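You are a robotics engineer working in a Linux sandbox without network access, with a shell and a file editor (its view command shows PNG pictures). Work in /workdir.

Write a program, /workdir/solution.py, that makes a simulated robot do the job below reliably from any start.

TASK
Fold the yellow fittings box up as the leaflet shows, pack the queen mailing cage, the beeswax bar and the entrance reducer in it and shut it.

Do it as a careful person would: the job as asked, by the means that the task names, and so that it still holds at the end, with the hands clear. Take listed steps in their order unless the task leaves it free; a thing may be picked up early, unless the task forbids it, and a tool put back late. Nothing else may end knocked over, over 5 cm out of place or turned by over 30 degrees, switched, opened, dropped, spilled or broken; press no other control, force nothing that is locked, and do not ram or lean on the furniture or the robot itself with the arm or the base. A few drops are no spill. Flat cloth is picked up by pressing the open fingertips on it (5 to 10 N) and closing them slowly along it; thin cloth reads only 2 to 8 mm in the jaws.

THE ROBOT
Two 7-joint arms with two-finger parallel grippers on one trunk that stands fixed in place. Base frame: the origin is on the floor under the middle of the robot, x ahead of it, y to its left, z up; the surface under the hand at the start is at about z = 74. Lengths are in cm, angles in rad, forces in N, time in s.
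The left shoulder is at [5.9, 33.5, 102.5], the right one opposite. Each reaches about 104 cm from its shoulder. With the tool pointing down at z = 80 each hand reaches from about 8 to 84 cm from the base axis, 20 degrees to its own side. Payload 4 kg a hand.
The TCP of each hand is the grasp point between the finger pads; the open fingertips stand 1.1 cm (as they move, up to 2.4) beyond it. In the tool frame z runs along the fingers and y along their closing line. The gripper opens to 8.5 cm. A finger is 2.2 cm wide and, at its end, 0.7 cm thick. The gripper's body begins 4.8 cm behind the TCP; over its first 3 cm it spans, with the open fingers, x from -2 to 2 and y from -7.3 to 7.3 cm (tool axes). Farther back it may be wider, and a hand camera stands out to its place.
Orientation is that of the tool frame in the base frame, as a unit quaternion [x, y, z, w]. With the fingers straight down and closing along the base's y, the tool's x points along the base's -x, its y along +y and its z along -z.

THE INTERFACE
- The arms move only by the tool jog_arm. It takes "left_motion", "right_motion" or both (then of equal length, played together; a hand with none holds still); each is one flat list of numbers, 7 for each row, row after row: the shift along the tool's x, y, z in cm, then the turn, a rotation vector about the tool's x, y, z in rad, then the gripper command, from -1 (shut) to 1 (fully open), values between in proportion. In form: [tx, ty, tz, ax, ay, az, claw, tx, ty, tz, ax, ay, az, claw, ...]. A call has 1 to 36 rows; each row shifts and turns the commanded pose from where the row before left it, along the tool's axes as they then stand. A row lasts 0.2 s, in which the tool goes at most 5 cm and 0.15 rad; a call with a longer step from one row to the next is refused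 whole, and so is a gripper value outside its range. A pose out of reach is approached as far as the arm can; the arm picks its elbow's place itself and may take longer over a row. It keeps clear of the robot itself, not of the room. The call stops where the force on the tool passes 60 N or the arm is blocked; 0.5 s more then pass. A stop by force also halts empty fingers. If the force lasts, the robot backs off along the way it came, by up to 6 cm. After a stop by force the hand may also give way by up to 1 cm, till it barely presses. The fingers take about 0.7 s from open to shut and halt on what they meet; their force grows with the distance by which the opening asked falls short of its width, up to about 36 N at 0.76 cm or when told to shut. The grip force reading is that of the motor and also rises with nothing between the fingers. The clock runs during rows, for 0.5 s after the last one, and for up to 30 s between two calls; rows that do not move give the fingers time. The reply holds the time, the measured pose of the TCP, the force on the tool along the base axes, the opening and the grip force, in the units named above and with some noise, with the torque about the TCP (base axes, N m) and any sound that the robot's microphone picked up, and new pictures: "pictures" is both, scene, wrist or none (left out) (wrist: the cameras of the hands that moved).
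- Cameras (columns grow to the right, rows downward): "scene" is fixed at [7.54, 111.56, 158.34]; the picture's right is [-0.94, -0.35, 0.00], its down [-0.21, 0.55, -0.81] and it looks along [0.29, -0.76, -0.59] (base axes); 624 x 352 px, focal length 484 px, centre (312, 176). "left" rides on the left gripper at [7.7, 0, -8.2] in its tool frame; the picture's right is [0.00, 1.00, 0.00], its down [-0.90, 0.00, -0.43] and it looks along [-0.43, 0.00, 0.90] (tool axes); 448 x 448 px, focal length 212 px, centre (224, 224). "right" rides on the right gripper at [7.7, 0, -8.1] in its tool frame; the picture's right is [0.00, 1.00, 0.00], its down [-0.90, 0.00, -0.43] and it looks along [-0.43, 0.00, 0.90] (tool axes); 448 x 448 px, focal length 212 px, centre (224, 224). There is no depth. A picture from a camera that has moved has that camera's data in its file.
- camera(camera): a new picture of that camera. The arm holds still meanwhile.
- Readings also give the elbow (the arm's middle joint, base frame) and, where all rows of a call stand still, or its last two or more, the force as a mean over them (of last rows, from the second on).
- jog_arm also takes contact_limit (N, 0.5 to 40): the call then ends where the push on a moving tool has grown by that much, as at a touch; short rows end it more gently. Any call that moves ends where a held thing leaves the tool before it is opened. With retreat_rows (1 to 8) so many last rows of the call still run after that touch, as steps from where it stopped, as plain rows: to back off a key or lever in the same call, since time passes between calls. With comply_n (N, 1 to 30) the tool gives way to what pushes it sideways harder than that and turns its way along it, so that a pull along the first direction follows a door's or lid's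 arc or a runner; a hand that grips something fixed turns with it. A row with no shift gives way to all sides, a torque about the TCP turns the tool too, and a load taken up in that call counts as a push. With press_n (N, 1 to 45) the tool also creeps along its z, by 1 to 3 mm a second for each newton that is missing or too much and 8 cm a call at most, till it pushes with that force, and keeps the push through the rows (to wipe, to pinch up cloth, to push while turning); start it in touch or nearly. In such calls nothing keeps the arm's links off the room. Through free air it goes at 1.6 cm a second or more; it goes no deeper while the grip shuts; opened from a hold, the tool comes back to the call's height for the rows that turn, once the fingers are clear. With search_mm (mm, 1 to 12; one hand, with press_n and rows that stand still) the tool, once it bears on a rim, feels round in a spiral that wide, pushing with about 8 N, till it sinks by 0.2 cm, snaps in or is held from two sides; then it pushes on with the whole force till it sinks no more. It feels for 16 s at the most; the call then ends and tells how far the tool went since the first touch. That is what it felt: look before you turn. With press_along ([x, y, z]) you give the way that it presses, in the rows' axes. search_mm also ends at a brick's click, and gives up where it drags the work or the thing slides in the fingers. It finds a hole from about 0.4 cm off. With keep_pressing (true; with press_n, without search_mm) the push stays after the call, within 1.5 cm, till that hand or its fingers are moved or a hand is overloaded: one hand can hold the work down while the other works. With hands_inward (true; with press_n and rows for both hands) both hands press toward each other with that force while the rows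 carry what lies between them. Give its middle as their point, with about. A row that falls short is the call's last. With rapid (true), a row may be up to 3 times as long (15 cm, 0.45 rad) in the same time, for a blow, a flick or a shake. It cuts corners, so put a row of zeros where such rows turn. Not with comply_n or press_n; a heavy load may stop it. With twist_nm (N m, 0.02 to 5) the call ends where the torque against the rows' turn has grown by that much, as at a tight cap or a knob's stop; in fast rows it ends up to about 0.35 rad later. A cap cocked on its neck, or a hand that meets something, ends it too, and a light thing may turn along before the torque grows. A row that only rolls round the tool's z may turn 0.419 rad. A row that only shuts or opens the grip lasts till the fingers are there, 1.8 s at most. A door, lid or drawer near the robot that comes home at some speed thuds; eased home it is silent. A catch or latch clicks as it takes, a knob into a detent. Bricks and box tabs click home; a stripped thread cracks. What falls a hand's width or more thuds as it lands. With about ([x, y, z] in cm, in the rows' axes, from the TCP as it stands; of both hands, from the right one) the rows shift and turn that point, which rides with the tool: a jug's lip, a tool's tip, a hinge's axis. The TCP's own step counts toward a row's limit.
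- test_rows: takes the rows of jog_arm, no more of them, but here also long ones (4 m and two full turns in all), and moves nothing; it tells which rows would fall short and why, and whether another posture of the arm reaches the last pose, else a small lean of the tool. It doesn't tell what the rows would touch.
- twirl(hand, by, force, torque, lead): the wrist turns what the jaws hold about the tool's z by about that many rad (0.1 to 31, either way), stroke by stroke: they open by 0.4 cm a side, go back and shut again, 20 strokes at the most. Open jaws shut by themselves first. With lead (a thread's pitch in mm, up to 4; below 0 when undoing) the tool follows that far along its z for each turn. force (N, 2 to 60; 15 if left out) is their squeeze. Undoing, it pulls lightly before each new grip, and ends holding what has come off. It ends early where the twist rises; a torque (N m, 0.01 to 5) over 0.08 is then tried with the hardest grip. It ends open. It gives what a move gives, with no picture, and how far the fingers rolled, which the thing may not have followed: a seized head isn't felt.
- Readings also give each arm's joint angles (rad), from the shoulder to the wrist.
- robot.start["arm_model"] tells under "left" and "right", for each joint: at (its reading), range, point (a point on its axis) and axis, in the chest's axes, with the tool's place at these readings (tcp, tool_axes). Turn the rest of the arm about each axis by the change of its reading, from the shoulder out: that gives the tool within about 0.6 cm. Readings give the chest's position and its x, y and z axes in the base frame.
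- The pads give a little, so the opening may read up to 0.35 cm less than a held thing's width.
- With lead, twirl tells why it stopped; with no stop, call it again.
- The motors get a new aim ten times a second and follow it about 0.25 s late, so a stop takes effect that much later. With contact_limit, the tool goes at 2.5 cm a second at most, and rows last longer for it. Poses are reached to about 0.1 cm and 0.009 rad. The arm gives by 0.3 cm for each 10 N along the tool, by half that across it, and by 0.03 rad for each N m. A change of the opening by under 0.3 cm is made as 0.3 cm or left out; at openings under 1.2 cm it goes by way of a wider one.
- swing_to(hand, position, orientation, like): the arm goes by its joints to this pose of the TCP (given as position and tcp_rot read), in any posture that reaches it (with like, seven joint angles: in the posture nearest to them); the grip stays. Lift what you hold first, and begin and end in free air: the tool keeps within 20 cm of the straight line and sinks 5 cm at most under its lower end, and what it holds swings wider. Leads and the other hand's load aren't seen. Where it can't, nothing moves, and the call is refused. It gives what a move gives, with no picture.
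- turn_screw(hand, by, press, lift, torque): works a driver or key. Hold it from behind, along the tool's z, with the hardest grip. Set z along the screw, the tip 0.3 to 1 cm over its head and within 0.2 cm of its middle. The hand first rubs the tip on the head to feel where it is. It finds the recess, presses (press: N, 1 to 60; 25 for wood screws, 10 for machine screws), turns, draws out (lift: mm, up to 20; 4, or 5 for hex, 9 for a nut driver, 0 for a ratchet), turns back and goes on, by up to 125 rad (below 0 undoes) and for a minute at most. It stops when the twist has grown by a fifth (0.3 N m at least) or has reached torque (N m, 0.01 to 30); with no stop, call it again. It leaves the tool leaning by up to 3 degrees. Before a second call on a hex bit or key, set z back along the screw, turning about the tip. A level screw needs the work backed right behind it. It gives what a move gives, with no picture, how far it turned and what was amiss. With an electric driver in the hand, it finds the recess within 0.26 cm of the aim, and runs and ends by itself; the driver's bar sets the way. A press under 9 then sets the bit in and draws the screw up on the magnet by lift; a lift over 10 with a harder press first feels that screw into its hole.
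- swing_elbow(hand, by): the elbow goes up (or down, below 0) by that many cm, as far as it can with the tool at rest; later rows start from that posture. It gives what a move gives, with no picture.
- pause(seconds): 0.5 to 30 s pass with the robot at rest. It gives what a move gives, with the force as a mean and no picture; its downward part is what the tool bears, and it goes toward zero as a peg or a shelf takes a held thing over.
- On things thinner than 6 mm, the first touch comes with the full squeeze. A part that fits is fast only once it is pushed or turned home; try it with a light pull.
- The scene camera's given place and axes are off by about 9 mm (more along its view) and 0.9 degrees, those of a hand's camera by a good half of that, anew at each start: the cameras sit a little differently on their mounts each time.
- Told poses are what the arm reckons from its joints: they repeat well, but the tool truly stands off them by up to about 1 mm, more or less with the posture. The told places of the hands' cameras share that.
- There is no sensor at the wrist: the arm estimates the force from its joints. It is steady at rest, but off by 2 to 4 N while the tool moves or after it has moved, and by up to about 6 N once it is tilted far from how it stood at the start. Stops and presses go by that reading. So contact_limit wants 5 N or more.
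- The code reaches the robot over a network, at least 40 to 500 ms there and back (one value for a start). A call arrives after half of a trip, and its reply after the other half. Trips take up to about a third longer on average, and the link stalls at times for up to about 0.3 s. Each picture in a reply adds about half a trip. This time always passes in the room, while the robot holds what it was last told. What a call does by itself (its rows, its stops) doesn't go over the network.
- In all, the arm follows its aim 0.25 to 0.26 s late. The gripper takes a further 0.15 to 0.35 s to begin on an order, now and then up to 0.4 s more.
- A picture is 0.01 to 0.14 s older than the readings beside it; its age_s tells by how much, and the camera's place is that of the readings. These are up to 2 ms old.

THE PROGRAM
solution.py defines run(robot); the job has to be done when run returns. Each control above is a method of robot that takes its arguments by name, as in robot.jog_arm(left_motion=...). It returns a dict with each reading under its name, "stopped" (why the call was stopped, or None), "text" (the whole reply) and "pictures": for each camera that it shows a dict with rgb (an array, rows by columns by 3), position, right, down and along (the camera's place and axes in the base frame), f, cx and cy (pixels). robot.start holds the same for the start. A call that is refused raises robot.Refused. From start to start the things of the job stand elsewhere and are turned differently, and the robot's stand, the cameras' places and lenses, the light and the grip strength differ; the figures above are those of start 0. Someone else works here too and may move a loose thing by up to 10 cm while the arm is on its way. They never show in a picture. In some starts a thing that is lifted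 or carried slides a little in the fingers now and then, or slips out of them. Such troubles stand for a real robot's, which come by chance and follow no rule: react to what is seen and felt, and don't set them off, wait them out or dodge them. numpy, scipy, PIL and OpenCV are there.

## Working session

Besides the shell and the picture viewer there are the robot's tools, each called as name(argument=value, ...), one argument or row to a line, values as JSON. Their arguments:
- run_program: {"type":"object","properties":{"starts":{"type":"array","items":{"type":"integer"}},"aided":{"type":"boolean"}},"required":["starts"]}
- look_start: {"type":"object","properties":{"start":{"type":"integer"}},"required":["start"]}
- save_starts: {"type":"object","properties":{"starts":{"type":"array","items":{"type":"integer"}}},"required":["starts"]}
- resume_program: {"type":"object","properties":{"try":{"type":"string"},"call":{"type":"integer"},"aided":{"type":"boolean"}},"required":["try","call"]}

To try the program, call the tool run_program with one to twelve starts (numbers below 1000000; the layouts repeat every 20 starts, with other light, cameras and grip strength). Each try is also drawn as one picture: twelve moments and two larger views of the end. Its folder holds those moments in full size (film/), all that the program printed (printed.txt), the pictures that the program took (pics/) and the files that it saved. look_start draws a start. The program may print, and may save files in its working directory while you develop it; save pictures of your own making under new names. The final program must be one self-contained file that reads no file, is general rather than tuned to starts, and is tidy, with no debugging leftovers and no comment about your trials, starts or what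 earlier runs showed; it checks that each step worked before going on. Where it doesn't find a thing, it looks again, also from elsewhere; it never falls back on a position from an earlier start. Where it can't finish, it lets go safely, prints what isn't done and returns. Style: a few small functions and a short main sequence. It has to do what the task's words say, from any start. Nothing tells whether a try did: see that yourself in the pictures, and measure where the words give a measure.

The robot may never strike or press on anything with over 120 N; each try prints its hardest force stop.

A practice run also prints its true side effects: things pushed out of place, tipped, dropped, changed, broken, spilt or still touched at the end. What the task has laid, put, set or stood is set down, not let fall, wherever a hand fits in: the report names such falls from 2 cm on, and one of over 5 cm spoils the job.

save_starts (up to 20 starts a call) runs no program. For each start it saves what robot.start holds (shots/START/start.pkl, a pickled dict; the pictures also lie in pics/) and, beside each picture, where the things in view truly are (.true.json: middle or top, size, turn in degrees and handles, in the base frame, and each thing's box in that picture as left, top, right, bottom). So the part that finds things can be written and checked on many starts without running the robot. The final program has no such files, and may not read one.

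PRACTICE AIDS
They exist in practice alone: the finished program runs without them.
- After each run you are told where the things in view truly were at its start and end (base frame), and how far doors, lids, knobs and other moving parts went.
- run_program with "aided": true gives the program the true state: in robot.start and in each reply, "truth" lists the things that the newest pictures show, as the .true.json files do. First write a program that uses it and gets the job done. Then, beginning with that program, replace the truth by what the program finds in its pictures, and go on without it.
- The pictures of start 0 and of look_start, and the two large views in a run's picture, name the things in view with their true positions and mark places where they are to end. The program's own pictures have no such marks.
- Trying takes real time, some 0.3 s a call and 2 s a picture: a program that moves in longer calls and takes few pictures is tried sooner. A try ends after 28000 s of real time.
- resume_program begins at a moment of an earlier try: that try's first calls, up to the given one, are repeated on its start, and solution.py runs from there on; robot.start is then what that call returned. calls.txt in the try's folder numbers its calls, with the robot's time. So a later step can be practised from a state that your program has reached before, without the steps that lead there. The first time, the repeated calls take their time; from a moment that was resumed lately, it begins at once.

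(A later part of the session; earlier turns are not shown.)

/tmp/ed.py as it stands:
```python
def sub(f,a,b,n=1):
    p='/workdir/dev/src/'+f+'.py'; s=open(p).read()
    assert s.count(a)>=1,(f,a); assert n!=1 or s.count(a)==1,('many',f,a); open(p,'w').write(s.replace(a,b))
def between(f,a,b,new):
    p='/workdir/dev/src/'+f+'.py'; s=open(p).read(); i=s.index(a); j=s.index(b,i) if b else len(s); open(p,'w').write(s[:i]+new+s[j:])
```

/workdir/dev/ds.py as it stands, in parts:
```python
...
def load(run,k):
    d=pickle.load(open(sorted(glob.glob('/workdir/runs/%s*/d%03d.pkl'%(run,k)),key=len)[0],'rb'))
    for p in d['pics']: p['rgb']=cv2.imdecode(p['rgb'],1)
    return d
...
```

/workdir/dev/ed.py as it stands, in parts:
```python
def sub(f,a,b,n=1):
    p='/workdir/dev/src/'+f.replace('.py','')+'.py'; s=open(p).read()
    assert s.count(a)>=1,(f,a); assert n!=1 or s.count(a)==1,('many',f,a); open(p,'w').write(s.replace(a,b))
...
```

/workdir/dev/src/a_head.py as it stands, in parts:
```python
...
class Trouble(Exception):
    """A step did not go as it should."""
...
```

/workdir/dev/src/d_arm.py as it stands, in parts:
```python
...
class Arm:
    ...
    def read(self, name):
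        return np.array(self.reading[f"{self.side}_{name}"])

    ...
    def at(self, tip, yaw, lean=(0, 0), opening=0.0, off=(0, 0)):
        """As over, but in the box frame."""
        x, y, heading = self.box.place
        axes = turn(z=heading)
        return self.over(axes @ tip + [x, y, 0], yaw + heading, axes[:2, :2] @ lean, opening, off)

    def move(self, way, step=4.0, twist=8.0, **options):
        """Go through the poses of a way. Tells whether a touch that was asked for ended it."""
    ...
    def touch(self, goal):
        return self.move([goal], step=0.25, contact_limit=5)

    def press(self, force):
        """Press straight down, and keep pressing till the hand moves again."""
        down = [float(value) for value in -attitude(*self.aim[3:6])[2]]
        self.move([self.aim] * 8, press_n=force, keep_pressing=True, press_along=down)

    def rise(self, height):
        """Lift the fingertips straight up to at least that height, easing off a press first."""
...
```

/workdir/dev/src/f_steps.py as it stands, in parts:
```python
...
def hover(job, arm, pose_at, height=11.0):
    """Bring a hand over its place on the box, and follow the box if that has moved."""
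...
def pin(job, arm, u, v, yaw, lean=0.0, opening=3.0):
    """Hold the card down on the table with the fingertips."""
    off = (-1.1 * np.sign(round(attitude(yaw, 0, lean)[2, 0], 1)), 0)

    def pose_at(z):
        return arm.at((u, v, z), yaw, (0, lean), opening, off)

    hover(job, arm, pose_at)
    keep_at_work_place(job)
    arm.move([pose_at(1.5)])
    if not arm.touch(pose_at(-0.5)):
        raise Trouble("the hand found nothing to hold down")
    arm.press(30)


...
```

View /tmp/m.png

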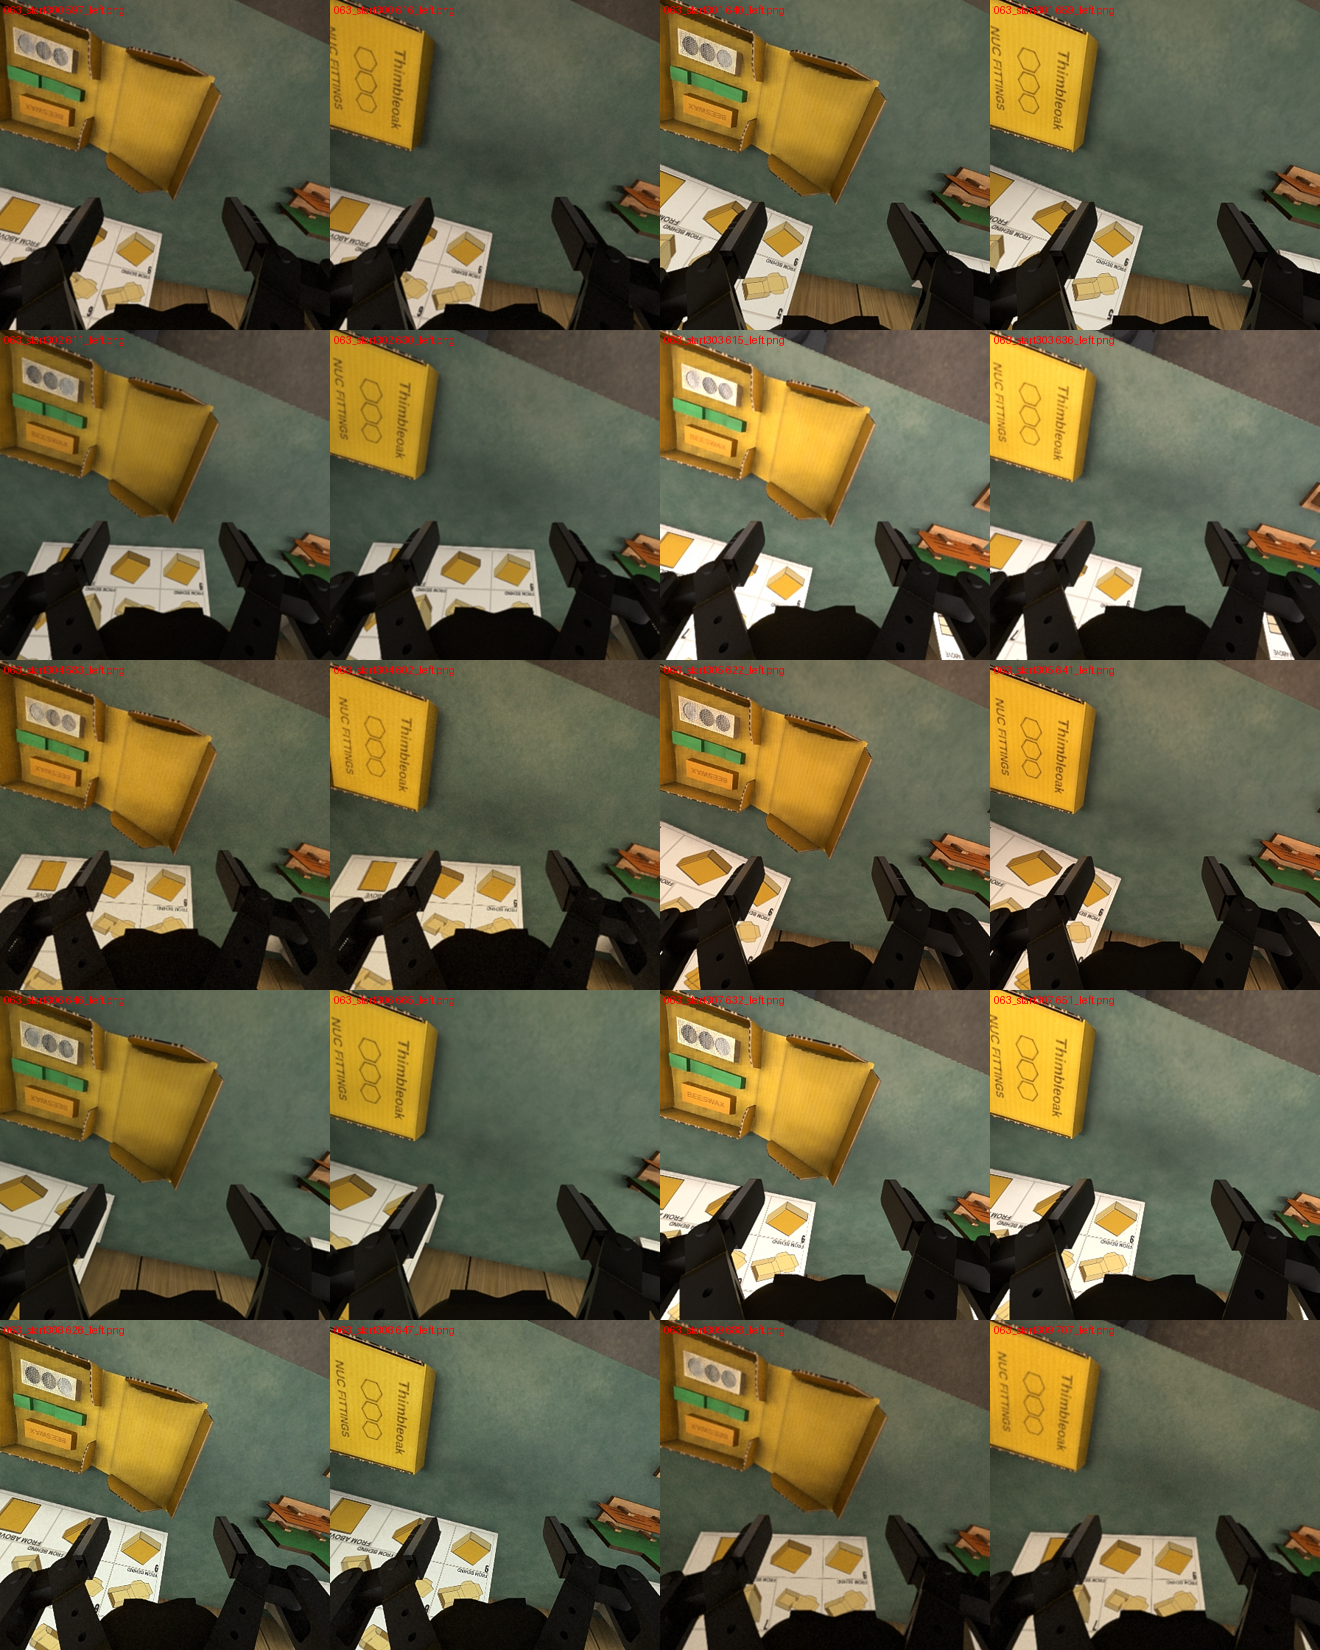

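```bash
cd /workdir && for r in runs/062_start* runs/056_start* runs/054_start* runs/053_start*; do echo "== $r $(grep -i -c click $r/moves.txt)"; grep -i click $r/moves.txt | cut -c1-260; done 2>&1 | head -120; sed -n 1,200p dev/src/z_dev.py
```

```text
== runs/062_start205 0
== runs/062_start207 0
== runs/062_start208 0
== runs/062_start210 0
== runs/062_start212 0
== runs/062_start216 0
== runs/062_start223 0
== runs/062_start237 0
== runs/062_start254 0
== runs/062_start269 0
== runs/056_start14 0
== runs/056_start15 0
== runs/056_start16 0
== runs/056_start17 0
== runs/056_start18 0
== runs/056_start19 0
== runs/056_start2 0
== runs/054_start11 0
== runs/054_start13 0
== runs/054_start6 0
== runs/054_start7 0
== runs/054_start8 0
== runs/054_start9 0
== runs/053_start0 0
== runs/053_start1 0
== runs/053_start10 0
== runs/053_start3 0


import pickle, time, sys, traceback
np.set_printoptions(precision=2, suppress=True, linewidth=200)
def log(*a):
    with open('log.txt','a') as f: print(*a,file=f)
print=(lambda P:lambda *a,**k:P(*a,**k) if k else (P(*a),log('  !!',*a)))(print)
TRUE={'left side':'near side','right side':'far side','left front ear':'near front ear','right front ear':'far front ear','left back ear':'near back ear','right back ear':'far back ear','front wall':'front wall','wall top':'wall top','inner wall':'inner wall','back wall':'back wall','lid':'lid','lid flap':'flap','left lid wing':'near wing','right lid wing':'far wing'}
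def short(n): return ''.join(w[0] for w in n.split()).upper() if ' ' in n else n.upper()[:3]
def true_state(truths):
    T={}
    for t in truths: T[t['name'].replace('yellow fittings box','').strip() or 'box']=t
    A=[];B=[]
    for n,q in (('box',(0,0)),('back wall',(0,7.65)),('front wall',(0,-7.65)),('left side',(-8.65,0)),('right side',(8.65,0))):
        if n in T: A.append(q); B.append(T[n]['centre' if n=='box' else 'pivot'][:2])
    place=None
    if len(A)>2:
        A=np.array(A,float);B=np.array(B); a=A-A.mean(0); c=B-B.mean(0); yaw=np.degrees(np.arctan2((a[:,0]*c[:,1]-a[:,1]*c[:,0]).sum(),(a*c).sum()))
        place=np.array([*(B.mean(0)-turn(z=yaw)[:2,:2]@A.mean(0)),yaw])
    return place,{TRUE[n]:T[n]['now'] for n in T if n in TRUE},T
class Spy:
    def __init__(s,robot): s._r=robot; s.start=robot.start; s.Refused=robot.Refused; s.n=0; s.truth={}; s.fresh=[]; s.elbow=99; s.t=0; s.k=0
    def __getattr__(s,name):
        def call(**k):
            verbose=VERBOSE and VERBOSE[0] in JOB.stage
            if verbose and name=='jog_arm': k['pictures']='both'
            r=getattr(s._r,name)(**k); s.n+=1; s.t=r.get('time_s',s.t); box=JOB.box
            for t in r.get('truth') or []:
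                o=s.truth.get(t['name'])
                if o and t['name'][:3] not in ('yel','que','bee','ent') and np.linalg.norm(np.subtract(o['centre'],t['centre']))>.09: log('   %d NUDGE'%s.n,t['name'],np.subtract(t['centre'],o['centre']),'since',o['n'])
                t['n']=s.n; s.truth[t['name']]=t; s.fresh.append(t)
            if name=='jog_arm' and box.place is not None:
                h='left' if 'left_motion' in k else 'right'; Q=Rotation.from_quat(r[h+'_tcp_rot']).as_matrix(); B=turn(z=box.place[2])
                tip=B.T@(r[h+'_position']+Q[:,2]*finger_length(r[h+'_grip_width'])-[*box.place[:2],74])
                line='%d %s %s tip %s F %s w %.2f %s'%(s.n,sys._getframe(2).f_code.co_name,h[0],tip,np.round(B.T@r[h+'_force']),r[h+'_grip_width'],'touch' if r['stopped'] else '')
                if verbose:
                    p,a,_=true_state(r.get('truth') or []); log('     ',line,'' if p is None else B[:2,:2].T@(p-box.place)[:2],' '.join('%s=%.0f'%(short(n),v) for n,v in a.items() if n in VERBOSE))
                with open('moves.txt','a') as f: print(line,r[h+'_elbow'],r[h+'_joint angles'],file=f)
                s.elbow=min(s.elbow,r['right_elbow'][1]+38)
                if r['stopped'] and 'as was asked' not in r['stopped'] and 'held thing' not in r['stopped']: log('   %d STOP'%s.n,r['stopped'][:200])
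                if 'heard' in r['text']: log('   %d'%s.n,re.search('heard.*',r['text'])[0])
            return r
        return call
def wrap(owner,name):
    def deco(f):
        old=owner[name] if isinstance(owner,dict) else getattr(owner,name); new=lambda *a,**k:f(old,*a,**k)
        owner.__setitem__(name,new) if isinstance(owner,dict) else setattr(owner,name,new)
    return deco
def dump(kind,views,**k):
    R=JOB.robot; R.k+=1; b=JOB.box
    pickle.dump(dict(kind=kind,stage=JOB.stage,pics=[{**v.picture,'rgb':cv2.imencode('.png',v.picture['rgb'])[1]} for v in views],opening=[v.opening for v in views],mounts=[v.mount for v in views],truth=R.fresh,known=dict(R.truth),place=b.place,angles=dict(b.angles),flat=b.flat,n=R.n,**k),open('d%03d.pkl'%R.k,'wb'))
@wrap(View,'__init__')
def _(old,s,p,o,*a): old(s,p,o,*a); s.opening=o
@wrap(Box,'settle')
def _(old,s,*a,**k): q=old(s,*a,**k); s.q=q if len(a)>1 else max(q,getattr(s,'q',0)); return q
@wrap(Box,'find')
def _(old,s,views): q=old(s,views); log('   wide search',s.place,'q %.2f'%q); return q
@wrap(Box,'follow')
def _(old,s,views):
    R=JOB.robot; dump('look',views); was=s.place; s.q=0
    try: old(s,views)
    finally:
        P=true_state(R.fresh)[0]; e=np.zeros(3) if P is None or s.flat=='lid' else s.place-P; JOB.err.append(e)
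        if (abs(e)>[.3,.3,.8]).any() or s.q<.5: log('  %d look%d'%(R.n,R.k),s.place,'moved',s.place-was,'err',e,'q %.2f'%s.q)
@wrap(Job,'look')
def _(old,s): s.robot.fresh=[]; old(s)
@wrap(Box,'measure')
def _(old,s,views,*panels):
    R=JOB.robot; r=old(s,views,*panels); A=true_state(R.fresh)[1]
    JOB.line+=' '+','.join('%s=%.0f'%(short(p),s.angles[p])+('/%.0f'%A[p] if p in A else '') for p in panels)+'(%d q%.2f)'%(R.k,s.q); return r
@wrap(globals(),'find_things')
def _(old,view,kind,box):
    ts=old(view,kind,box); K=JOB.robot.truth
    if not hasattr(view,'dumped'): dump('find',[view]); view.dumped=JOB.robot.k
    JOB.line+=' %d:'%view.dumped
    for t in ts:
        e,n=min([(np.hypot(*(t.place[:2]-K[n]['centre'][:2])),n) for n in K if n[:3] in ('que','bee','ent')] or [(99,'?')])
        JOB.line+=n[0]+('%.1f'%e if e<1 else '!%.0f,%.0f'%tuple(t.place[:2]))
    return ts
@wrap(globals(),'drag')
def _(old,job,poses): JOB.line+=' '+str(np.round(job.box.place-job.work_place,1)); old(job,poses)
@wrap(globals(),'fit')
def _(old,views,*a):
    x=old(views,*a)
    if len(views)>2: dump('survey',views); P=true_state(JOB.robot.fresh)[0]; log('   calib',x[:3],'err',None if P is None else x[:3]-P,x[3:],[round(float(f/e),2) for e,f in (agreement([v],a[0](x)) for v in views)])
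    return x
def run(robot):
    global JOB
    job=JOB=Job(Spy(robot)); R=job.robot; job.err=[np.zeros(3)]; job.stage=''; on=FIRST is None
    if not on:
        st=pickle.loads(STATE); job.box.place,job.box.angles,job.left.mount,job.right.mount,job.work_place,job.filled,job.right.offset=st; job.right.aim=job.right.measured()
    for name,tries,step,*details in STEPS:
        on|=FIRST is not None and FIRST in name
        if not on: continue
        pickle.dump((job.box.place,job.box.angles,job.left.mount,job.right.mount,job.work_place,job.filled,job.right.offset),open('state_%d.pk'%R.n,'wb'))
        def traced(j,*d):
            j.line=''; j.stage=name; n=R.n; r='TROUBLE'; R.elbow=99
            try: r=step(j,*d); return r
            finally: log('%d %s:%s%s%s'%(n,name[:22],j.line,'' if r is not False and r!='TROUBLE' and r else ' => %s'%r,' ELBOW %.0f'%R.elbow if R.elbow<-3 else ''))
        traced.__name__=step.__name__; job.stage=name
        if 'HOOK' in globals(): HOOK(job,name)
        if not job.carry_out(tries,traced,*details): job.let_go(); log('FAILED',name); break
        if step is survey: log('   work',job.work_place,job.right.offset)
        if LAST and LAST in name: break
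    else: log('DONE')
    log('t %.0f'%R.t,'rms',np.sqrt(np.mean(np.square(job.err),0)))
```

```bash
cd /workdir && for r in runs/062_start* runs/056_start* runs/054_start* runs/053_start*; do echo "== $r: $(grep -i 'heard' $r/log.txt | cut -c1-140 | tr '\n' '|')"; done 2>&1 | head -60; grep -n -A12 "seat_tabs" runs/062_start216/moves.txt | cut -c1-110 | head -40
```

```text
== runs/062_start205:    298 heard: click, click|
== runs/062_start207:    254 heard: click, click|
== runs/062_start208:    222 heard: click, click|
== runs/062_start210:    218 heard: click, click|
== runs/062_start212:    283 heard: click, click|
== runs/062_start216:    248 heard: click, click|
== runs/062_start223:    293 heard: click, click|
== runs/062_start237:    236 heard: click, click|
== runs/062_start254:    257 heard: click, click|
== runs/062_start269:    253 heard: click, click|
== runs/056_start14:    291 heard: click, click|
== runs/056_start15:    231 heard: click, click|
== runs/056_start16:    284 heard: click, click|
== runs/056_start17:    299 heard: click, click|
== runs/056_start18:    261 heard: click, click|
== runs/056_start19:    242 heard: click, click|
== runs/056_start2:    241 heard: click, click|
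== runs/054_start11:    268 heard: click, click|
== runs/054_start13:    226 heard: click, click|
== runs/054_start6:    357 heard: click, click|
== runs/054_start7:    290 heard: click, click|
== runs/054_start8:    293 heard: click, click|
== runs/054_start9:    336 heard: click, click|
== runs/053_start0:    234 heard: click, click|
== runs/053_start1:    246 heard: click, click|
== runs/053_start10:    288 heard: click, click|
== runs/053_start3:    306 heard: click, click|
```

```bash
cd /workdir && python3 - <<'E'
import pickle,glob
for r in sorted(glob.glob('runs/062_start*')):
    out=[];last=None
    for f in sorted(glob.glob(r+'/d*.pkl')):
        d=pickle.load(open(f,'rb'))
        T={t['name'].replace('yellow fittings box ',''):t for t in d['truth']}
        if 'wall top' in T and T['wall top']['now']>60:
            v=round(T['wall top']['now'],1)
            if last is None or abs(v-last)>0.25: out.append('%d %s %.1f'%(d['n'],d['stage'][:14],v)); last=v
    print(r[-3:],' | '.join(out))
E
for s in 216 207 212; do n=$(grep heard runs/062_start$s/log.txt | awk '{print $1}'); awk -v n=$n '$1>=n-8 && $1<=n+6' runs/062_start$s/moves.txt | cut -c1-100; echo; done
```

```text
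205 307 roll the front 91.9 | 338 fold in the ba 90.1 | 367 raise the back 88.0 | 390 lay the lid ba 86.6 | 539 stand the lid  84.7
207 264 roll the front 92.1 | 276 fold in the ba 91.8 | 295 fold in the ba 90.0 | 323 raise the back 88.0 | 346 lay the lid ba 86.2 | 490 stand the lid  84.5
208 231 roll the front 93.3 | 263 fold in the ba 91.4 | 291 raise the back 89.6 | 314 lay the lid ba 88.2 | 458 stand the lid  86.3
210 227 roll the front 93.5 | 258 fold in the ba 91.6 | 286 raise the back 89.3 | 308 lay the lid ba 87.9 | 426 crease the nea 87.6 | 454 stand the lid  86.1
212 294 roll the front 89.2 | 305 fold in the ba 88.8 | 324 fold in the ba 87.1 | 352 raise the back 85.0 | 375 lay the lid ba 83.3 | 539 stand the lid  80.8
216 259 roll the front 93.3 | 289 fold in the ba 91.5 | 317 raise the back 89.5 | 340 lay the lid ba 87.4 | 475 crease the nea 87.1 | 503 stand the lid  85.4
223 303 roll the front 93.4 | 334 fold in the ba 91.6 | 362 raise the back 89.6 | 385 lay the lid ba 87.9 | 530 stand the lid  86.1
237 245 roll the front 93.4 | 257 fold in the ba 93.1 | 276 fold in the ba 91.4 | 304 raise the back 89.4 | 327 lay the lid ba 87.7 | 473 stand the lid  85.5
254 266 roll the front 91.5 | 278 fold in the ba 91.2 | 297 fold in the ba 89.4 | 325 raise the back 87.3 | 348 lay the lid ba 85.7 | 490 stand the lid  83.7
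269 262 roll the front 93.4 | 279 fold in the ba 93.1 | 293 fold in the ba 91.5 | 321 raise the back 89.5 | 344 lay the lid ba 87.9 | 486 stand the lid  86.0
240 roll_front r tip [ 4.64 -7.31  2.15] F [-0. -1.  6.] w 1.12  [20.81, -1.89, 126.72] [1.145, 0.95
241 rise l tip [0.05 4.83 0.79] F [ 0.  0. -0.] w 3.04 touch [28.52, 50.29, 133.47] [-0.634, 0.749, 
242 rise l tip [0.01 4.69 9.94] F [-0. -1. -1.] w 3.04  [19.6, 45.8, 140.18] [-0.721, 0.469, -0.658,
243 travel l tip [-4.93 -7.03 10.15] F [-0. -0. -1.] w 0.00  [15.71, 31.6, 143.4] [0.204, 0.241, -0.
244 travel l tip [-5.02 -6.95  6.82] F [-0. -1. -2.] w 0.00  [18.1, 27.38, 142.38] [0.473, 0.325, -0
245 touch l tip [-4.96 -7.02  5.56] F [0. 0. 1.] w 0.00 touch [19.1, 25.49, 141.79] [0.555, 0.367, -
246 grip r tip [ 4.55 -7.32  2.03] F [1. 0. 2.] w 0.91  [20.8, -1.92, 126.69] [1.145, 0.953, 0.461, 
247 press l tip [-4.84 -7.    5.33] F [-3.  6. 36.] w 0.00  [19.0, 24.9, 141.7] [0.593, 0.374, -0.03
248 grip r tip [ 4.5  -7.29  2.05] F [ 0. -0. -1.] w 1.25  [20.8, -1.92, 126.69] [1.145, 0.951, 0.45
249 grip r tip [ 4.49 -7.31  2.21] F [ 0.  1. -0.] w 3.56  [20.69, -1.88, 126.7] [1.145, 0.949, 0.45
250 rise l tip [-4.79 -7.16 20.45] F [ 0. -1. -1.] w 0.00  [4.5, 33.5, 144.51] [-0.152, -0.023, -0.7
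251 rise l tip [-4.84 -7.2  22.  ] F [-0.  0. -2.] w 0.00  [3.1, 33.29, 144.49] [-0.155, -0.058, -0.
252 rise r tip [ 4.58 -7.33 11.03] F [-0.  1.  0.] w 3.56  [19.4, -4.6, 130.5] [1.15, 0.836, 0.485, 
253 travel l tip [ 2.08 20.91 21.95] F [ 0. -0. -1.] w 8.48  [11.51, 36.59, 144.09] [-0.49, 0.159, -

246 roll_front r tip [ 4.39 -6.03  4.53] F [-2. -2.  8.] w 5.61  [38.3, -23.71, 127.81] [0.297, 0.93
247 roll_front r tip [ 4.53 -7.23  2.29] F [-1.  0. 12.] w 1.28  [27.0, -3.38, 123.78] [0.97, 1.035,
248 rise l tip [0.05 4.77 0.79] F [ 1. -1.  3.] w 3.00 touch [32.01, 48.8, 131.48] [-0.525, 0.817, -
249 rise l tip [-0.05  4.6  10.03] F [ 2. -1.  1.] w 3.00  [25.78, 46.71, 136.99] [-0.576, 0.618, -0
250 travel l tip [-4.93 -7.03  9.96] F [ 1. -1.  1.] w 0.00  [21.21, 34.1, 141.69] [-0.031, 0.377, -
251 travel l tip [-5.04 -7.02  6.72] F [ 1. -0.  1.] w 0.00  [23.61, 31.3, 140.7] [0.127, 0.44, -0.3
252 touch l tip [-4.92 -6.99  5.53] F [-0. -0.  4.] w 0.00 touch [24.49, 29.99, 140.19] [0.19, 0.466
253 grip r tip [ 4.56 -7.39  1.93] F [-1. -1.  3.] w 0.92  [27.1, -3.3, 123.5] [0.967, 1.042, 0.367,
254 press l tip [-4.87 -7.    5.17] F [-5.  4. 35.] w 0.00  [24.7, 29.31, 139.99] [0.223, 0.473, -0.
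255 grip r tip [ 4.48 -7.34  1.96] F [-1. -1.  3.] w 1.20  [27.09, -3.4, 123.6] [0.967, 1.04, 0.365,
256 grip r tip [ 4.53 -7.3   2.08] F [-1.  0.  3.] w 3.49  [27.1, -3.29, 123.61] [0.967, 1.04, 0.365
257 rise l tip [-4.81 -7.08 20.64] F [ 1. -1.  1.] w 0.00  [11.9, 36.6, 144.0] [-0.424, 0.176, -0.96
258 rise l tip [-4.8  -7.07 22.01] F [ 1. -1.  1.] w 0.00  [10.78, 36.3, 144.2] [-0.463, 0.15, -0.98
259 rise r tip [ 4.55 -7.35 11.04] F [ 2.  1. -0.] w 3.49  [25.9, -5.39, 127.19] [0.965, 0.937, 0.37
260 travel l tip [ 1.87 21.09 21.99] F [ 0. -1.  0.] w 8.53  [19.5, 44.71, 140.62] [-0.674, 0.449, -

275 travel l tip [-4.91 -7.   10.11] F [-2.  0.  0.] w 0.00  [16.11, 31.88, 143.31] [0.168, 0.25, -0
276 travel l tip [-4.92 -6.99  6.79] F [-1.  1.  1.] w 0.00  [18.6, 27.81, 142.3] [0.429, 0.333, -0.
277 touch l tip [-4.93 -7.    5.51] F [0. 1. 4.] w 0.00 touch [19.8, 26.29, 141.7] [0.49, 0.375, -0.
278 grip r tip [ 4.41 -7.44  1.93] F [2. 0. 0.] w 0.92  [21.4, -2.39, 126.9] [1.121, 0.944, 0.41, 1.
279 press l tip [-4.89 -7.06  5.33] F [-2.  5. 33.] w 0.00  [19.7, 25.6, 141.6] [0.529, 0.379, -0.10
280 grip r tip [ 4.36 -7.46  1.89] F [3. 1. 0.] w 1.20  [21.4, -2.4, 127.01] [1.121, 0.944, 0.41, 1.
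281 grip r tip [ 4.33 -7.5   1.86] F [2. 0. 0.] w 0.97  [21.38, -2.49, 127.01] [1.121, 0.942, 0.408,
282 press l tip [-4.9  -7.07  5.17] F [-3.  5. 34.] w 0.00  [19.69, 25.31, 141.51] [0.545, 0.384, -0
283 grip r tip [ 4.33 -7.49  1.88] F [1. 2. 1.] w 1.28  [21.38, -2.49, 127.01] [1.121, 0.942, 0.408,
284 grip r tip [ 4.33 -7.49  1.98] F [1. 2. 1.] w 3.49  [21.38, -2.49, 127.01] [1.121, 0.942, 0.408,
285 rise l tip [-4.81 -7.08 19.37] F [-0.  2.  1.] w 0.00  [6.1, 33.72, 144.6] [-0.115, 0.014, -0.73
286 rise l tip [-4.78 -7.07 21.98] F [-0.  1.  0.] w 0.00  [3.7, 33.4, 144.5] [-0.129, -0.044, -0.70
287 rise r tip [ 4.36 -7.52 11.02] F [1. 1. 1.] w 3.44  [19.9, -5.18, 130.92] [1.127, 0.824, 0.435, 
288 travel l tip [ 2.03 21.06 21.88] F [-0. -0.  0.] w 8.53  [11.6, 36.59, 144.0] [-0.482, 0.161, -0
```

```bash
cd /workdir && python3 - <<'E'
exec(open('/workdir/dev/ed.py').read())
import inspect
print(open('/workdir/dev/ed.py').read())
E
grep -n "def crease" -B3 dev/src/*.py | head; grep -n "stand the lid up" dev/src/*.py; ls runs/062_start212/*.pk; awk 'NR>60 && NR<125' runs/063_start301/calls.txt | tr '\n' ';'
```

```text
def sub(f,a,b,n=1):
    p='/workdir/dev/src/'+f.replace('.py','')+'.py'; s=open(p).read()
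    assert s.count(a)>=1,(f,a); assert n!=1 or s.count(a)==1,('many',f,a); open(p,'w').write(s.replace(a,b))
def between(f,a,b,new):
    p='/workdir/dev/src/'+f.replace('.py','')+'.py'; s=open(p).read(); i=s.index(a); j=s.index(b,i) if b else len(s); open(p,'w').write(s[:i]+new+s[j:])

dev/src/f_steps.py-278-    return job.measure("back wall", "lid") < 15
dev/src/f_steps.py-279-
dev/src/f_steps.py-280-
dev/src/f_steps.py:281:def crease(job, panel, hinge, out, yaw, top):
dev/src/h_main.py:78:    ("stand the lid up", 3, raise_back),
runs/062_start212/state_0.pk
runs/062_start212/state_111.pk
runs/062_start212/state_141.pk
runs/062_start212/state_181.pk
runs/062_start212/state_2.pk
runs/062_start212/state_221.pk
runs/062_start212/state_248.pk
runs/062_start212/state_294.pk
runs/062_start212/state_324.pk
runs/062_start212/state_35.pk
runs/062_start212/state_352.pk
runs/062_start212/state_375.pk
runs/062_start212/state_415.pk
runs/062_start212/state_452.pk
runs/062_start212/state_511.pk
runs/062_start212/state_539.pk
runs/062_start212/state_557.pk
runs/062_start212/state_578.pk
runs/062_start212/state_597.pk
61 99.9 s jog_arm;62 102.0 s jog_arm;63 109.7 s jog_arm;64 111.6 s jog_arm;65 113.4 s jog_arm;66 114.8 s jog_arm;67 115.7 s jog_arm;68 116.6 s jog_arm;69 116.7 s camera;70 116.9 s camera;71 118.9 s jog_arm;72 121.5 s jog_arm;73 123.4 s jog_arm;74 126.4 s jog_arm;75 128.3 s swing_to;76 129.2 s jog_arm;77 129.2 s camera;78 129.4 s camera;79 131.9 s jog_arm;80 136.7 s jog_arm;81 139.2 s swing_to;82 140.0 s jog_arm;83 140.2 s camera;84 140.3 s camera;85 141.9 s jog_arm;86 144.1 s jog_arm;87 146.3 s jog_arm;88 147.5 s jog_arm;89 147.6 s camera;90 147.8 s camera;91 149.4 s jog_arm;92 151.1 s jog_arm;93 153.2 s jog_arm;94 155.3 s jog_arm;95 157.9 s jog_arm;96 159.9 s jog_arm;97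 162.6 s jog_arm;98 164.4 s jog_arm;99 165.8 s jog_arm;100 170.6 s jog_arm;101 174.5 s swing_to;102 175.3 s jog_arm;103 177.2 s jog_arm;104 179.2 s jog_arm;105 179.4 s camera;106 179.6 s camera;107 182.8 s jog_arm;108 187.7 s jog_arm;109 190.9 s swing_to;110 191.7 s jog_arm;111 191.8 s camera;112 192.1 s camera;113 193.6 s jog_arm;114 195.8 s jog_arm;115 198.5 s jog_arm;116 200.3 s jog_arm;117 200.4 s camera;118 200.6 s camera;119 202.2 s jog_arm;120 204.0 s jog_arm;121 206.0 s jog_arm;122 208.0 s jog_arm;123 210.2 s jog_arm;124 211.6 s jog_arm;
```

```bash
cd /workdir && python3 - <<'E'
exec(open('/workdir/dev/ed.py').read())
sub('f_steps','def crease(job, panel,','''def firm_front(job):
    """Press the inner wall right down again, as clamping the front wall works it up a little."""
    arm = job.right

    def pose_at(z):
        return arm.at((0, -7.0, z), -180, (0, 12))

    hover(job, arm, pose_at)
    arm.move([pose_at(6.6)])
    if not arm.touch(pose_at(4.5)):
        raise Trouble("the hand missed the front wall")
    arm.press(25)
    height = arm.height()
    arm.rise(11)
    return height < 5.4


def crease(job, panel,''')
sub('h_main','''    ("stand the lid up", 3, raise_back),
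''','''    ("stand the lid up", 3, raise_back),
    ("press the front wall home again", 3, firm_front),
''')
E
dev/mk3 "'press the front'" "'press the front'" "['press the front','wall top','inner wall','front wall']" runs/062_start212/state_539.pk
```

```text
(no output)
```

resume_program(
  try="062_start212",
  call=539,
  aided=true,
)

```text
start 212: the program ran to its end; ended at 1142 s after 10 calls; force stops 0; side effects: none; picture: runs/064_start212/film.png
truly, at the start (base frame, cm): yellow fittings box middle [37.6, 18.3, 74.1], turned 23.0 degrees; queen mailing cage middle [27.5, -2.7, 75.0], turned -174.0 degrees; yellow fittings box inside top [37.5, 18.5, 74.3], turned 23.0 degrees; beeswax bar middle [44.5, -7.2, 74.9], turned 97.0 degrees; entrance reducer middle [55.9, 1.3, 74.9], turned -113.0 degrees; fittings box leaflet middle [68.3, 35.0, 87.3], turned -74.0 degrees; yellow fittings box right back ear middle [43.9, 31.8, 74.1], turned to 0.0 degrees (shut 90.0, open 0.0); yellow fittings box right lid wing middle [39.2, 40.6, 74.1], turned to 0.0 degrees (shut 90.0, open 0.0); yellow fittings box inner wall middle [43.6, 4.0, 74.1], turned to 0.0 degrees (shut 90.0, open 0.0); yellow fittings box wall top middle [42.5, 6.5, 74.1], turned to -0.0 degrees (shut 90.0, open 0.0); yellow fittings box right side middle [47.8, 22.6, 74.1], turned to 0.0 degrees (shut 90.0, open 0.0); yellow fittings box front wall middle [41.5, 9.0, 74.1], turned to -0.0 degrees (shut 90.0, open 0.0); yellow fittings box right front ear middle [51.7, 13.1, 74.1], turned to -0.0 degrees (shut 90.0, open 0.0); yellow fittings box back wall middle [33.7, 27.6, 74.1], turned to -0.0 degrees (shut 90.0, open 0.0); yellow fittings box lid middle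 [30.0, 36.4, 74.1], turned to 0.0 degrees (shut 90.0, open 0.0); yellow fittings box left front ear middle [31.4, 4.6, 74.1], turned to -0.0 degrees (shut 90.0, open 0.0)
truly, at the end (base frame, cm): yellow fittings box middle [36.9, 19.8, 74.1], turned 0.0 degrees; queen mailing cage middle [60.8, -14.2, 75.0], turned 170.0 degrees; yellow fittings box inside top [36.9, 20.0, 74.3], turned 0.0 degrees; beeswax bar middle [63.8, -4.3, 74.9], turned 169.0 degrees; entrance reducer middle [35.9, -18.3, 74.9], turned -10.0 degrees; yellow fittings box wall top middle [36.8, 12.5, 79.0], turned to 87.0 degrees (shut 90.0, open 0.0); yellow fittings box inner wall middle [36.8, 12.8, 76.6], turned to 92.2 degrees (shut 90.0, open 0.0); yellow fittings box front wall middle [36.8, 12.1, 76.6], turned to 89.4 degrees (shut 90.0, open 0.0); yellow fittings box lid flap middle [37.0, 43.6, 86.5], turned to 50.5 degrees (shut 90.0, open 0.0); yellow fittings box right side middle [45.5, 19.7, 76.6], turned to 89.2 degrees (shut 90.0, open 0.0); yellow fittings box left side middle [28.2, 19.9, 76.6], turned to 89.2 degrees (shut 90.0, open 0.0); yellow fittings box right lid wing middle [45.2, 36.8, 82.0], turned to 89.7 degrees (shut 90.0, open 0.0); yellow fittings box lid middle [37.0, 37.6, 80.4], turned to 10.4 degrees (shut 90.0, open 0.0); yellow fittings box left lid wing middle [28.8, 36.9, 82.0], turned to 89.5 degrees (shut 90.0, open 0.0); yellow fittings box right back ear middle [42.9, 27.3, 76.6], turned to 84.7 degrees (shut 90.0, open 0.0); yellow fittings box left back ear middle [30.9, 27.4, 76.6], turned to 84.3 degrees (shut 90.0, open 0.0)
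truly, parts that move: yellow fittings box right back ear turns from 90 (shut) to 0 (open) degrees: 0 at the start, -73.6 to 84.8 on the way, 84.7 at the end; yellow fittings box right lid wing turns from 90 (shut) to 0 (open) degrees: 0 at the start, 0 to 112.3 on the way, 89.7 at the end; yellow fittings box inner wall turns from 90 (shut) to 0 (open) degrees: 0 at the start, -0.4 to 120.5 on the way, 92.2 at the end; yellow fittings box wall top turns from 90 (shut) to 0 (open) degrees: -0 at the start, -0 to 89.2 on the way, 87 at the end; yellow fittings box right side turns from 90 (shut) to 0 (open) degrees: 0 at the start, 0 to 159.8 on the way, 89.2 at the end; yellow fittings box front wall turns from 90 (shut) to 0 (open) degrees: -0 at the start, -0.1 to 92.6 on the way, 89.4 at the end; yellow fittings box right front ear turns from 90 (shut) to 0 (open) degrees: -0 at the start, -73.7 to 107.4 on the way, 89.6 at the end; yellow fittings box back wall turns from 90 (shut) to 0 (open) degrees: -0 at the start, -1.2 to 26.6 on the way, 25.2 at the end
```

```bash
cd /workdir && cat runs/064_start212/log.txt; ls runs/062_start216/*.pk | tr '\n' ' '
```

```text
      1 travel r tip [-0.08 -7.18 11.06] F [ 1.  2. -1.] w 0.00  [ 0.05 -0.17] WT=81 IW=98 FW=90
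      3 travel r tip [-0.12 -7.21 10.89] F [2. 2. 1.] w 0.00  [ 0.05 -0.17] WT=81 IW=98 FW=90
      6 firm_front r tip [-0.21 -7.15  6.64] F [2. 1. 0.] w 0.00  [-0.19 -0.05] WT=81 IW=98 FW=90
      7 touch r tip [-0.18 -7.13  5.17] F [1. 2. 1.] w 0.00 touch [-0.19 -0.05] WT=81 IW=98 FW=90
      8 press r tip [-0.17 -6.99  5.05] F [-4. -3. 24.] w 0.00  [-0.19 -0.05] WT=88 IW=93 FW=91
      9 rise r tip [-0.11 -7.18  9.51] F [2. 3. 1.] w 0.00  [-0.18 -0.08] WT=87 IW=92 FW=89
      10 rise r tip [-0.14 -7.18 10.98] F [ 2.  1. -0.] w 0.00  [-0.18 -0.08] WT=87 IW=92 FW=89
0 press the front wall h:
t 1142 rms [0.14 0.04 0.35]
runs/062_start216/state_0.pk runs/062_start216/state_135.pk runs/062_start216/state_175.pk runs/062_start216/state_2.pk runs/062_start216/state_202.pk runs/062_start216/state_259.pk runs/062_start216/state_289.pk runs/062_start216/state_317.pk runs/062_start216/state_33.pk runs/062_start216/state_340.pk runs/062_start216/state_378.pk runs/062_start216/state_416.pk runs/062_start216/state_475.pk runs/062_start216/state_503.pk runs/062_start216/state_521.pk runs/062_start216/state_541.pk runs/062_start216/state_560.pk runs/062_start216/state_65.pk runs/062_start216/state_95.pk 
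```

```bash
cd /workdir && python3 - <<'E'
exec(open('/workdir/dev/ed.py').read())
sub('f_steps','arm.press(25)','arm.press(30)')
E
dev/mk3 None "'near side'" "['near side','near side','far side','back wall','front wall']"
```

```text
(no output)
```

run_program(
  starts=[301,309],
  aided=true,
)

```text
start 301: the program ran to its end; ended at 197 s after 118 calls; force stops 0; side effects: none; picture: runs/065_start301/film.png
truly, at the start (base frame, cm): yellow fittings box middle [37.9, 11.3, 74.1], turned 6.0 degrees; queen mailing cage middle [59.7, -7.0, 75.0], turned 42.0 degrees; yellow fittings box inside top [37.9, 11.5, 74.3], turned 6.0 degrees; beeswax bar middle [41.8, -13.8, 74.9], turned 21.0 degrees; entrance reducer middle [31.3, -18.1, 74.9], turned 115.0 degrees; yellow fittings box right back ear middle [47.8, 22.5, 74.1], turned to 0.0 degrees (shut 90.0, open 0.0); yellow fittings box right side middle [48.9, 12.5, 74.1], turned to 0.0 degrees (shut 90.0, open 0.0); fittings box leaflet middle [73.9, 23.1, 87.3], turned -101.0 degrees; yellow fittings box right lid wing middle [45.7, 32.2, 74.1], turned to 0.0 degrees (shut 90.0, open 0.0); yellow fittings box back wall middle [36.8, 21.3, 74.1], turned to -0.0 degrees (shut 90.0, open 0.0); yellow fittings box lid middle [35.8, 30.8, 74.1], turned to 0.0 degrees (shut 90.0, open 0.0); yellow fittings box right front ear middle [50.0, 2.4, 74.1], turned to -0.0 degrees (shut 90.0, open 0.0); yellow fittings box inner wall middle [39.6, -4.1, 74.1], turned to 0.0 degrees (shut 90.0, open 0.0); yellow fittings box wall top middle [39.3, -1.4, 74.1], turned to -0.0 degrees (shut 90.0, open 0.0); yellow fittings box front wall middle [39.0, 1.3, 74.1], turned to -0.0 degrees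 (shut 90.0, open 0.0); yellow fittings box left back ear middle [25.8, 20.1, 74.1], turned to 0.0 degrees (shut 90.0, open 0.0)
truly, at the end (base frame, cm): yellow fittings box middle [43.2, 20.3, 74.1], turned 0.0 degrees; queen mailing cage middle [59.7, -7.0, 75.0], turned 42.0 degrees; yellow fittings box inside top [43.2, 20.5, 74.3], turned 0.0 degrees; beeswax bar middle [41.8, -13.8, 74.9], turned 21.0 degrees; entrance reducer middle [31.3, -18.1, 74.9], turned 115.0 degrees; yellow fittings box lid middle [43.1, 39.9, 74.1], turned to -0.0 degrees (shut 90.0, open 0.0); yellow fittings box right front ear middle [54.3, 10.1, 74.2], turned to 0.1 degrees (shut 90.0, open 0.0); yellow fittings box inner wall middle [43.3, 4.8, 74.2], turned to -0.0 degrees (shut 90.0, open 0.0); yellow fittings box wall top middle [43.3, 7.5, 74.2], turned to 0.9 degrees (shut 90.0, open 0.0); yellow fittings box front wall middle [43.2, 10.2, 74.2], turned to 0.1 degrees (shut 90.0, open 0.0); yellow fittings box right lid wing middle [53.1, 40.3, 74.2], turned to 0.2 degrees (shut 90.0, open 0.0); yellow fittings box lid flap middle [43.0, 49.0, 74.2], turned to 0.2 degrees (shut 90.0, open 0.0); yellow fittings box back wall middle [43.1, 30.4, 74.1], turned to 0.0 degrees (shut 90.0, open 0.0); yellow fittings box left lid wing middle [33.0, 40.1, 74.2], turned to 0.4 degrees (shut 90.0, open 0.0); yellow fittings box left back ear middle [32.8, 29.8, 76.4], turned to -33.0 degrees (shut 90.0, open 0.0); yellow fittings box left front ear middle [32.8, 10.4, 76.4], turned to -32.9 degrees (shut 90.0, open 0.0)
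truly, parts that move: yellow fittings box right back ear turns from 90 (shut) to 0 (open) degrees: 0 at the start, 0 to 0.2 on the way, 0.2 at the end; yellow fittings box right side turns from 90 (shut) to 0 (open) degrees: 0 at the start, 0 to 0.2 on the way, 0.2 at the end; yellow fittings box right lid wing turns from 90 (shut) to 0 (open) degrees: 0 at the start, 0 to 0.2 on the way, 0.2 at the end; yellow fittings box back wall turns from 90 (shut) to 0 (open) degrees: -0 at the start, -0.3 to 0.1 on the way, 0 at the end; yellow fittings box lid turns from 90 (shut) to 0 (open) degrees: 0 at the start, -0.1 to 0.2 on the way, -0 at the end; yellow fittings box right front ear turns from 90 (shut) to 0 (open) degrees: -0 at the start, -0 to 0.1 on the way, 0.1 at the end; yellow fittings box inner wall turns from 90 (shut) to 0 (open) degrees: 0 at the start, 0 to 0 on the way, -0 at the end; yellow fittings box wall top turns from 90 (shut) to 0 (open) degrees: -0 at the start, -0 to 1 on the way, 0.9 at the end

start 309: the program ran to its end; ended at 262 s after 140 calls; force stops 0; side effects: none; picture: runs/065_start309/film.png
truly, at the start (base frame, cm): yellow fittings box middle [43.6, 21.7, 74.1], turned 23.0 degrees; queen mailing cage middle [43.6, -13.6, 75.0], turned -152.0 degrees; yellow fittings box inside top [43.5, 21.8, 74.3], turned 23.0 degrees; beeswax bar middle [66.3, -9.4, 74.9], turned 4.0 degrees; entrance reducer middle [41.2, -2.8, 74.9], turned -18.0 degrees; yellow fittings box right back ear middle [50.0, 35.2, 74.1], turned to 0.0 degrees (shut 90.0, open 0.0); yellow fittings box right side middle [53.8, 25.9, 74.1], turned to 0.0 degrees (shut 90.0, open 0.0); yellow fittings box right lid wing middle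 [45.2, 43.9, 74.1], turned to 0.0 degrees (shut 90.0, open 0.0); yellow fittings box back wall middle [39.7, 31.0, 74.1], turned to -0.0 degrees (shut 90.0, open 0.0); yellow fittings box right front ear middle [57.7, 16.4, 74.1], turned to -0.0 degrees (shut 90.0, open 0.0); fittings box leaflet middle [78.3, 39.8, 87.3], turned -74.0 degrees; yellow fittings box lid middle [36.1, 39.8, 74.1], turned to -0.0 degrees (shut 90.0, open 0.0); yellow fittings box front wall middle [47.5, 12.4, 74.1], turned to -0.0 degrees (shut 90.0, open 0.0); yellow fittings box wall top middle [48.5, 9.8, 74.1], turned to -0.0 degrees (shut 90.0, open 0.0); yellow fittings box inner wall middle [49.5, 7.3, 74.1], turned to -0.0 degrees (shut 90.0, open 0.0); yellow fittings box left back ear middle [29.6, 26.7, 74.1], turned to 0.0 degrees (shut 90.0, open 0.0)
truly, at the end (base frame, cm): yellow fittings box middle [43.4, 20.1, 74.2], turned 4.0 degrees; queen mailing cage middle [43.6, -13.6, 75.0], turned -152.0 degrees; yellow fittings box inside top [43.4, 20.3, 74.3], turned 4.0 degrees; beeswax bar middle [66.3, -9.4, 74.9], turned 4.0 degrees; entrance reducer middle [57.9, -16.0, 74.9], turned -10.0 degrees; yellow fittings box lid middle [42.2, 39.7, 74.2], turned to -0.0 degrees (shut 90.0, open 0.0); yellow fittings box right front ear middle [55.1, 10.6, 74.2], turned to 0.1 degrees (shut 90.0, open 0.0); yellow fittings box inner wall middle [44.4, 4.6, 74.2], turned to -0.0 degrees (shut 90.0, open 0.0); yellow fittings box wall top middle [44.3, 7.3, 74.2], turned to 0.6 degrees (shut 90.0, open 0.0); yellow fittings box front wall middle [44.1, 10.0, 74.1], turned to 0.0 degrees (shut 90.0, open 0.0); yellow fittings box right lid wing middle [52.2, 40.6, 74.2],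 turned to 0.2 degrees (shut 90.0, open 0.0); yellow fittings box lid flap middle [41.6, 48.8, 74.2], turned to 0.3 degrees (shut 90.0, open 0.0); yellow fittings box back wall middle [42.8, 30.1, 74.2], turned to -0.0 degrees (shut 90.0, open 0.0); yellow fittings box left lid wing middle [32.2, 39.3, 74.2], turned to 0.2 degrees (shut 90.0, open 0.0); yellow fittings box left back ear middle [32.6, 29.0, 76.5], turned to -33.2 degrees (shut 90.0, open 0.0); yellow fittings box left front ear middle [33.7, 9.7, 76.5], turned to -33.2 degrees (shut 90.0, open 0.0)
truly, parts that move: yellow fittings box right back ear turns from 90 (shut) to 0 (open) degrees: 0 at the start, 0 to 0.1 on the way, 0.1 at the end; yellow fittings box right side turns from 90 (shut) to 0 (open) degrees: 0 at the start, 0 to 0.1 on the way, 0.1 at the end; yellow fittings box right lid wing turns from 90 (shut) to 0 (open) degrees: 0 at the start, 0 to 0.2 on the way, 0.2 at the end; yellow fittings box back wall turns from 90 (shut) to 0 (open) degrees: -0 at the start, -0 to 0.1 on the way, -0 at the end; yellow fittings box right front ear turns from 90 (shut) to 0 (open) degrees: -0 at the start, -0 to 0.1 on the way, 0.1 at the end; yellow fittings box lid turns from 90 (shut) to 0 (open) degrees: -0 at the start, -0.1 to -0 on the way, -0 at the end; yellow fittings box front wall turns from 90 (shut) to 0 (open) degrees: -0 at the start, -0.1 to -0 on the way, 0 at the end; yellow fittings box wall top turns from 90 (shut) to 0 (open) degrees: -0 at the start, -0 to 0.6 on the way, 0.6 at the end
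```

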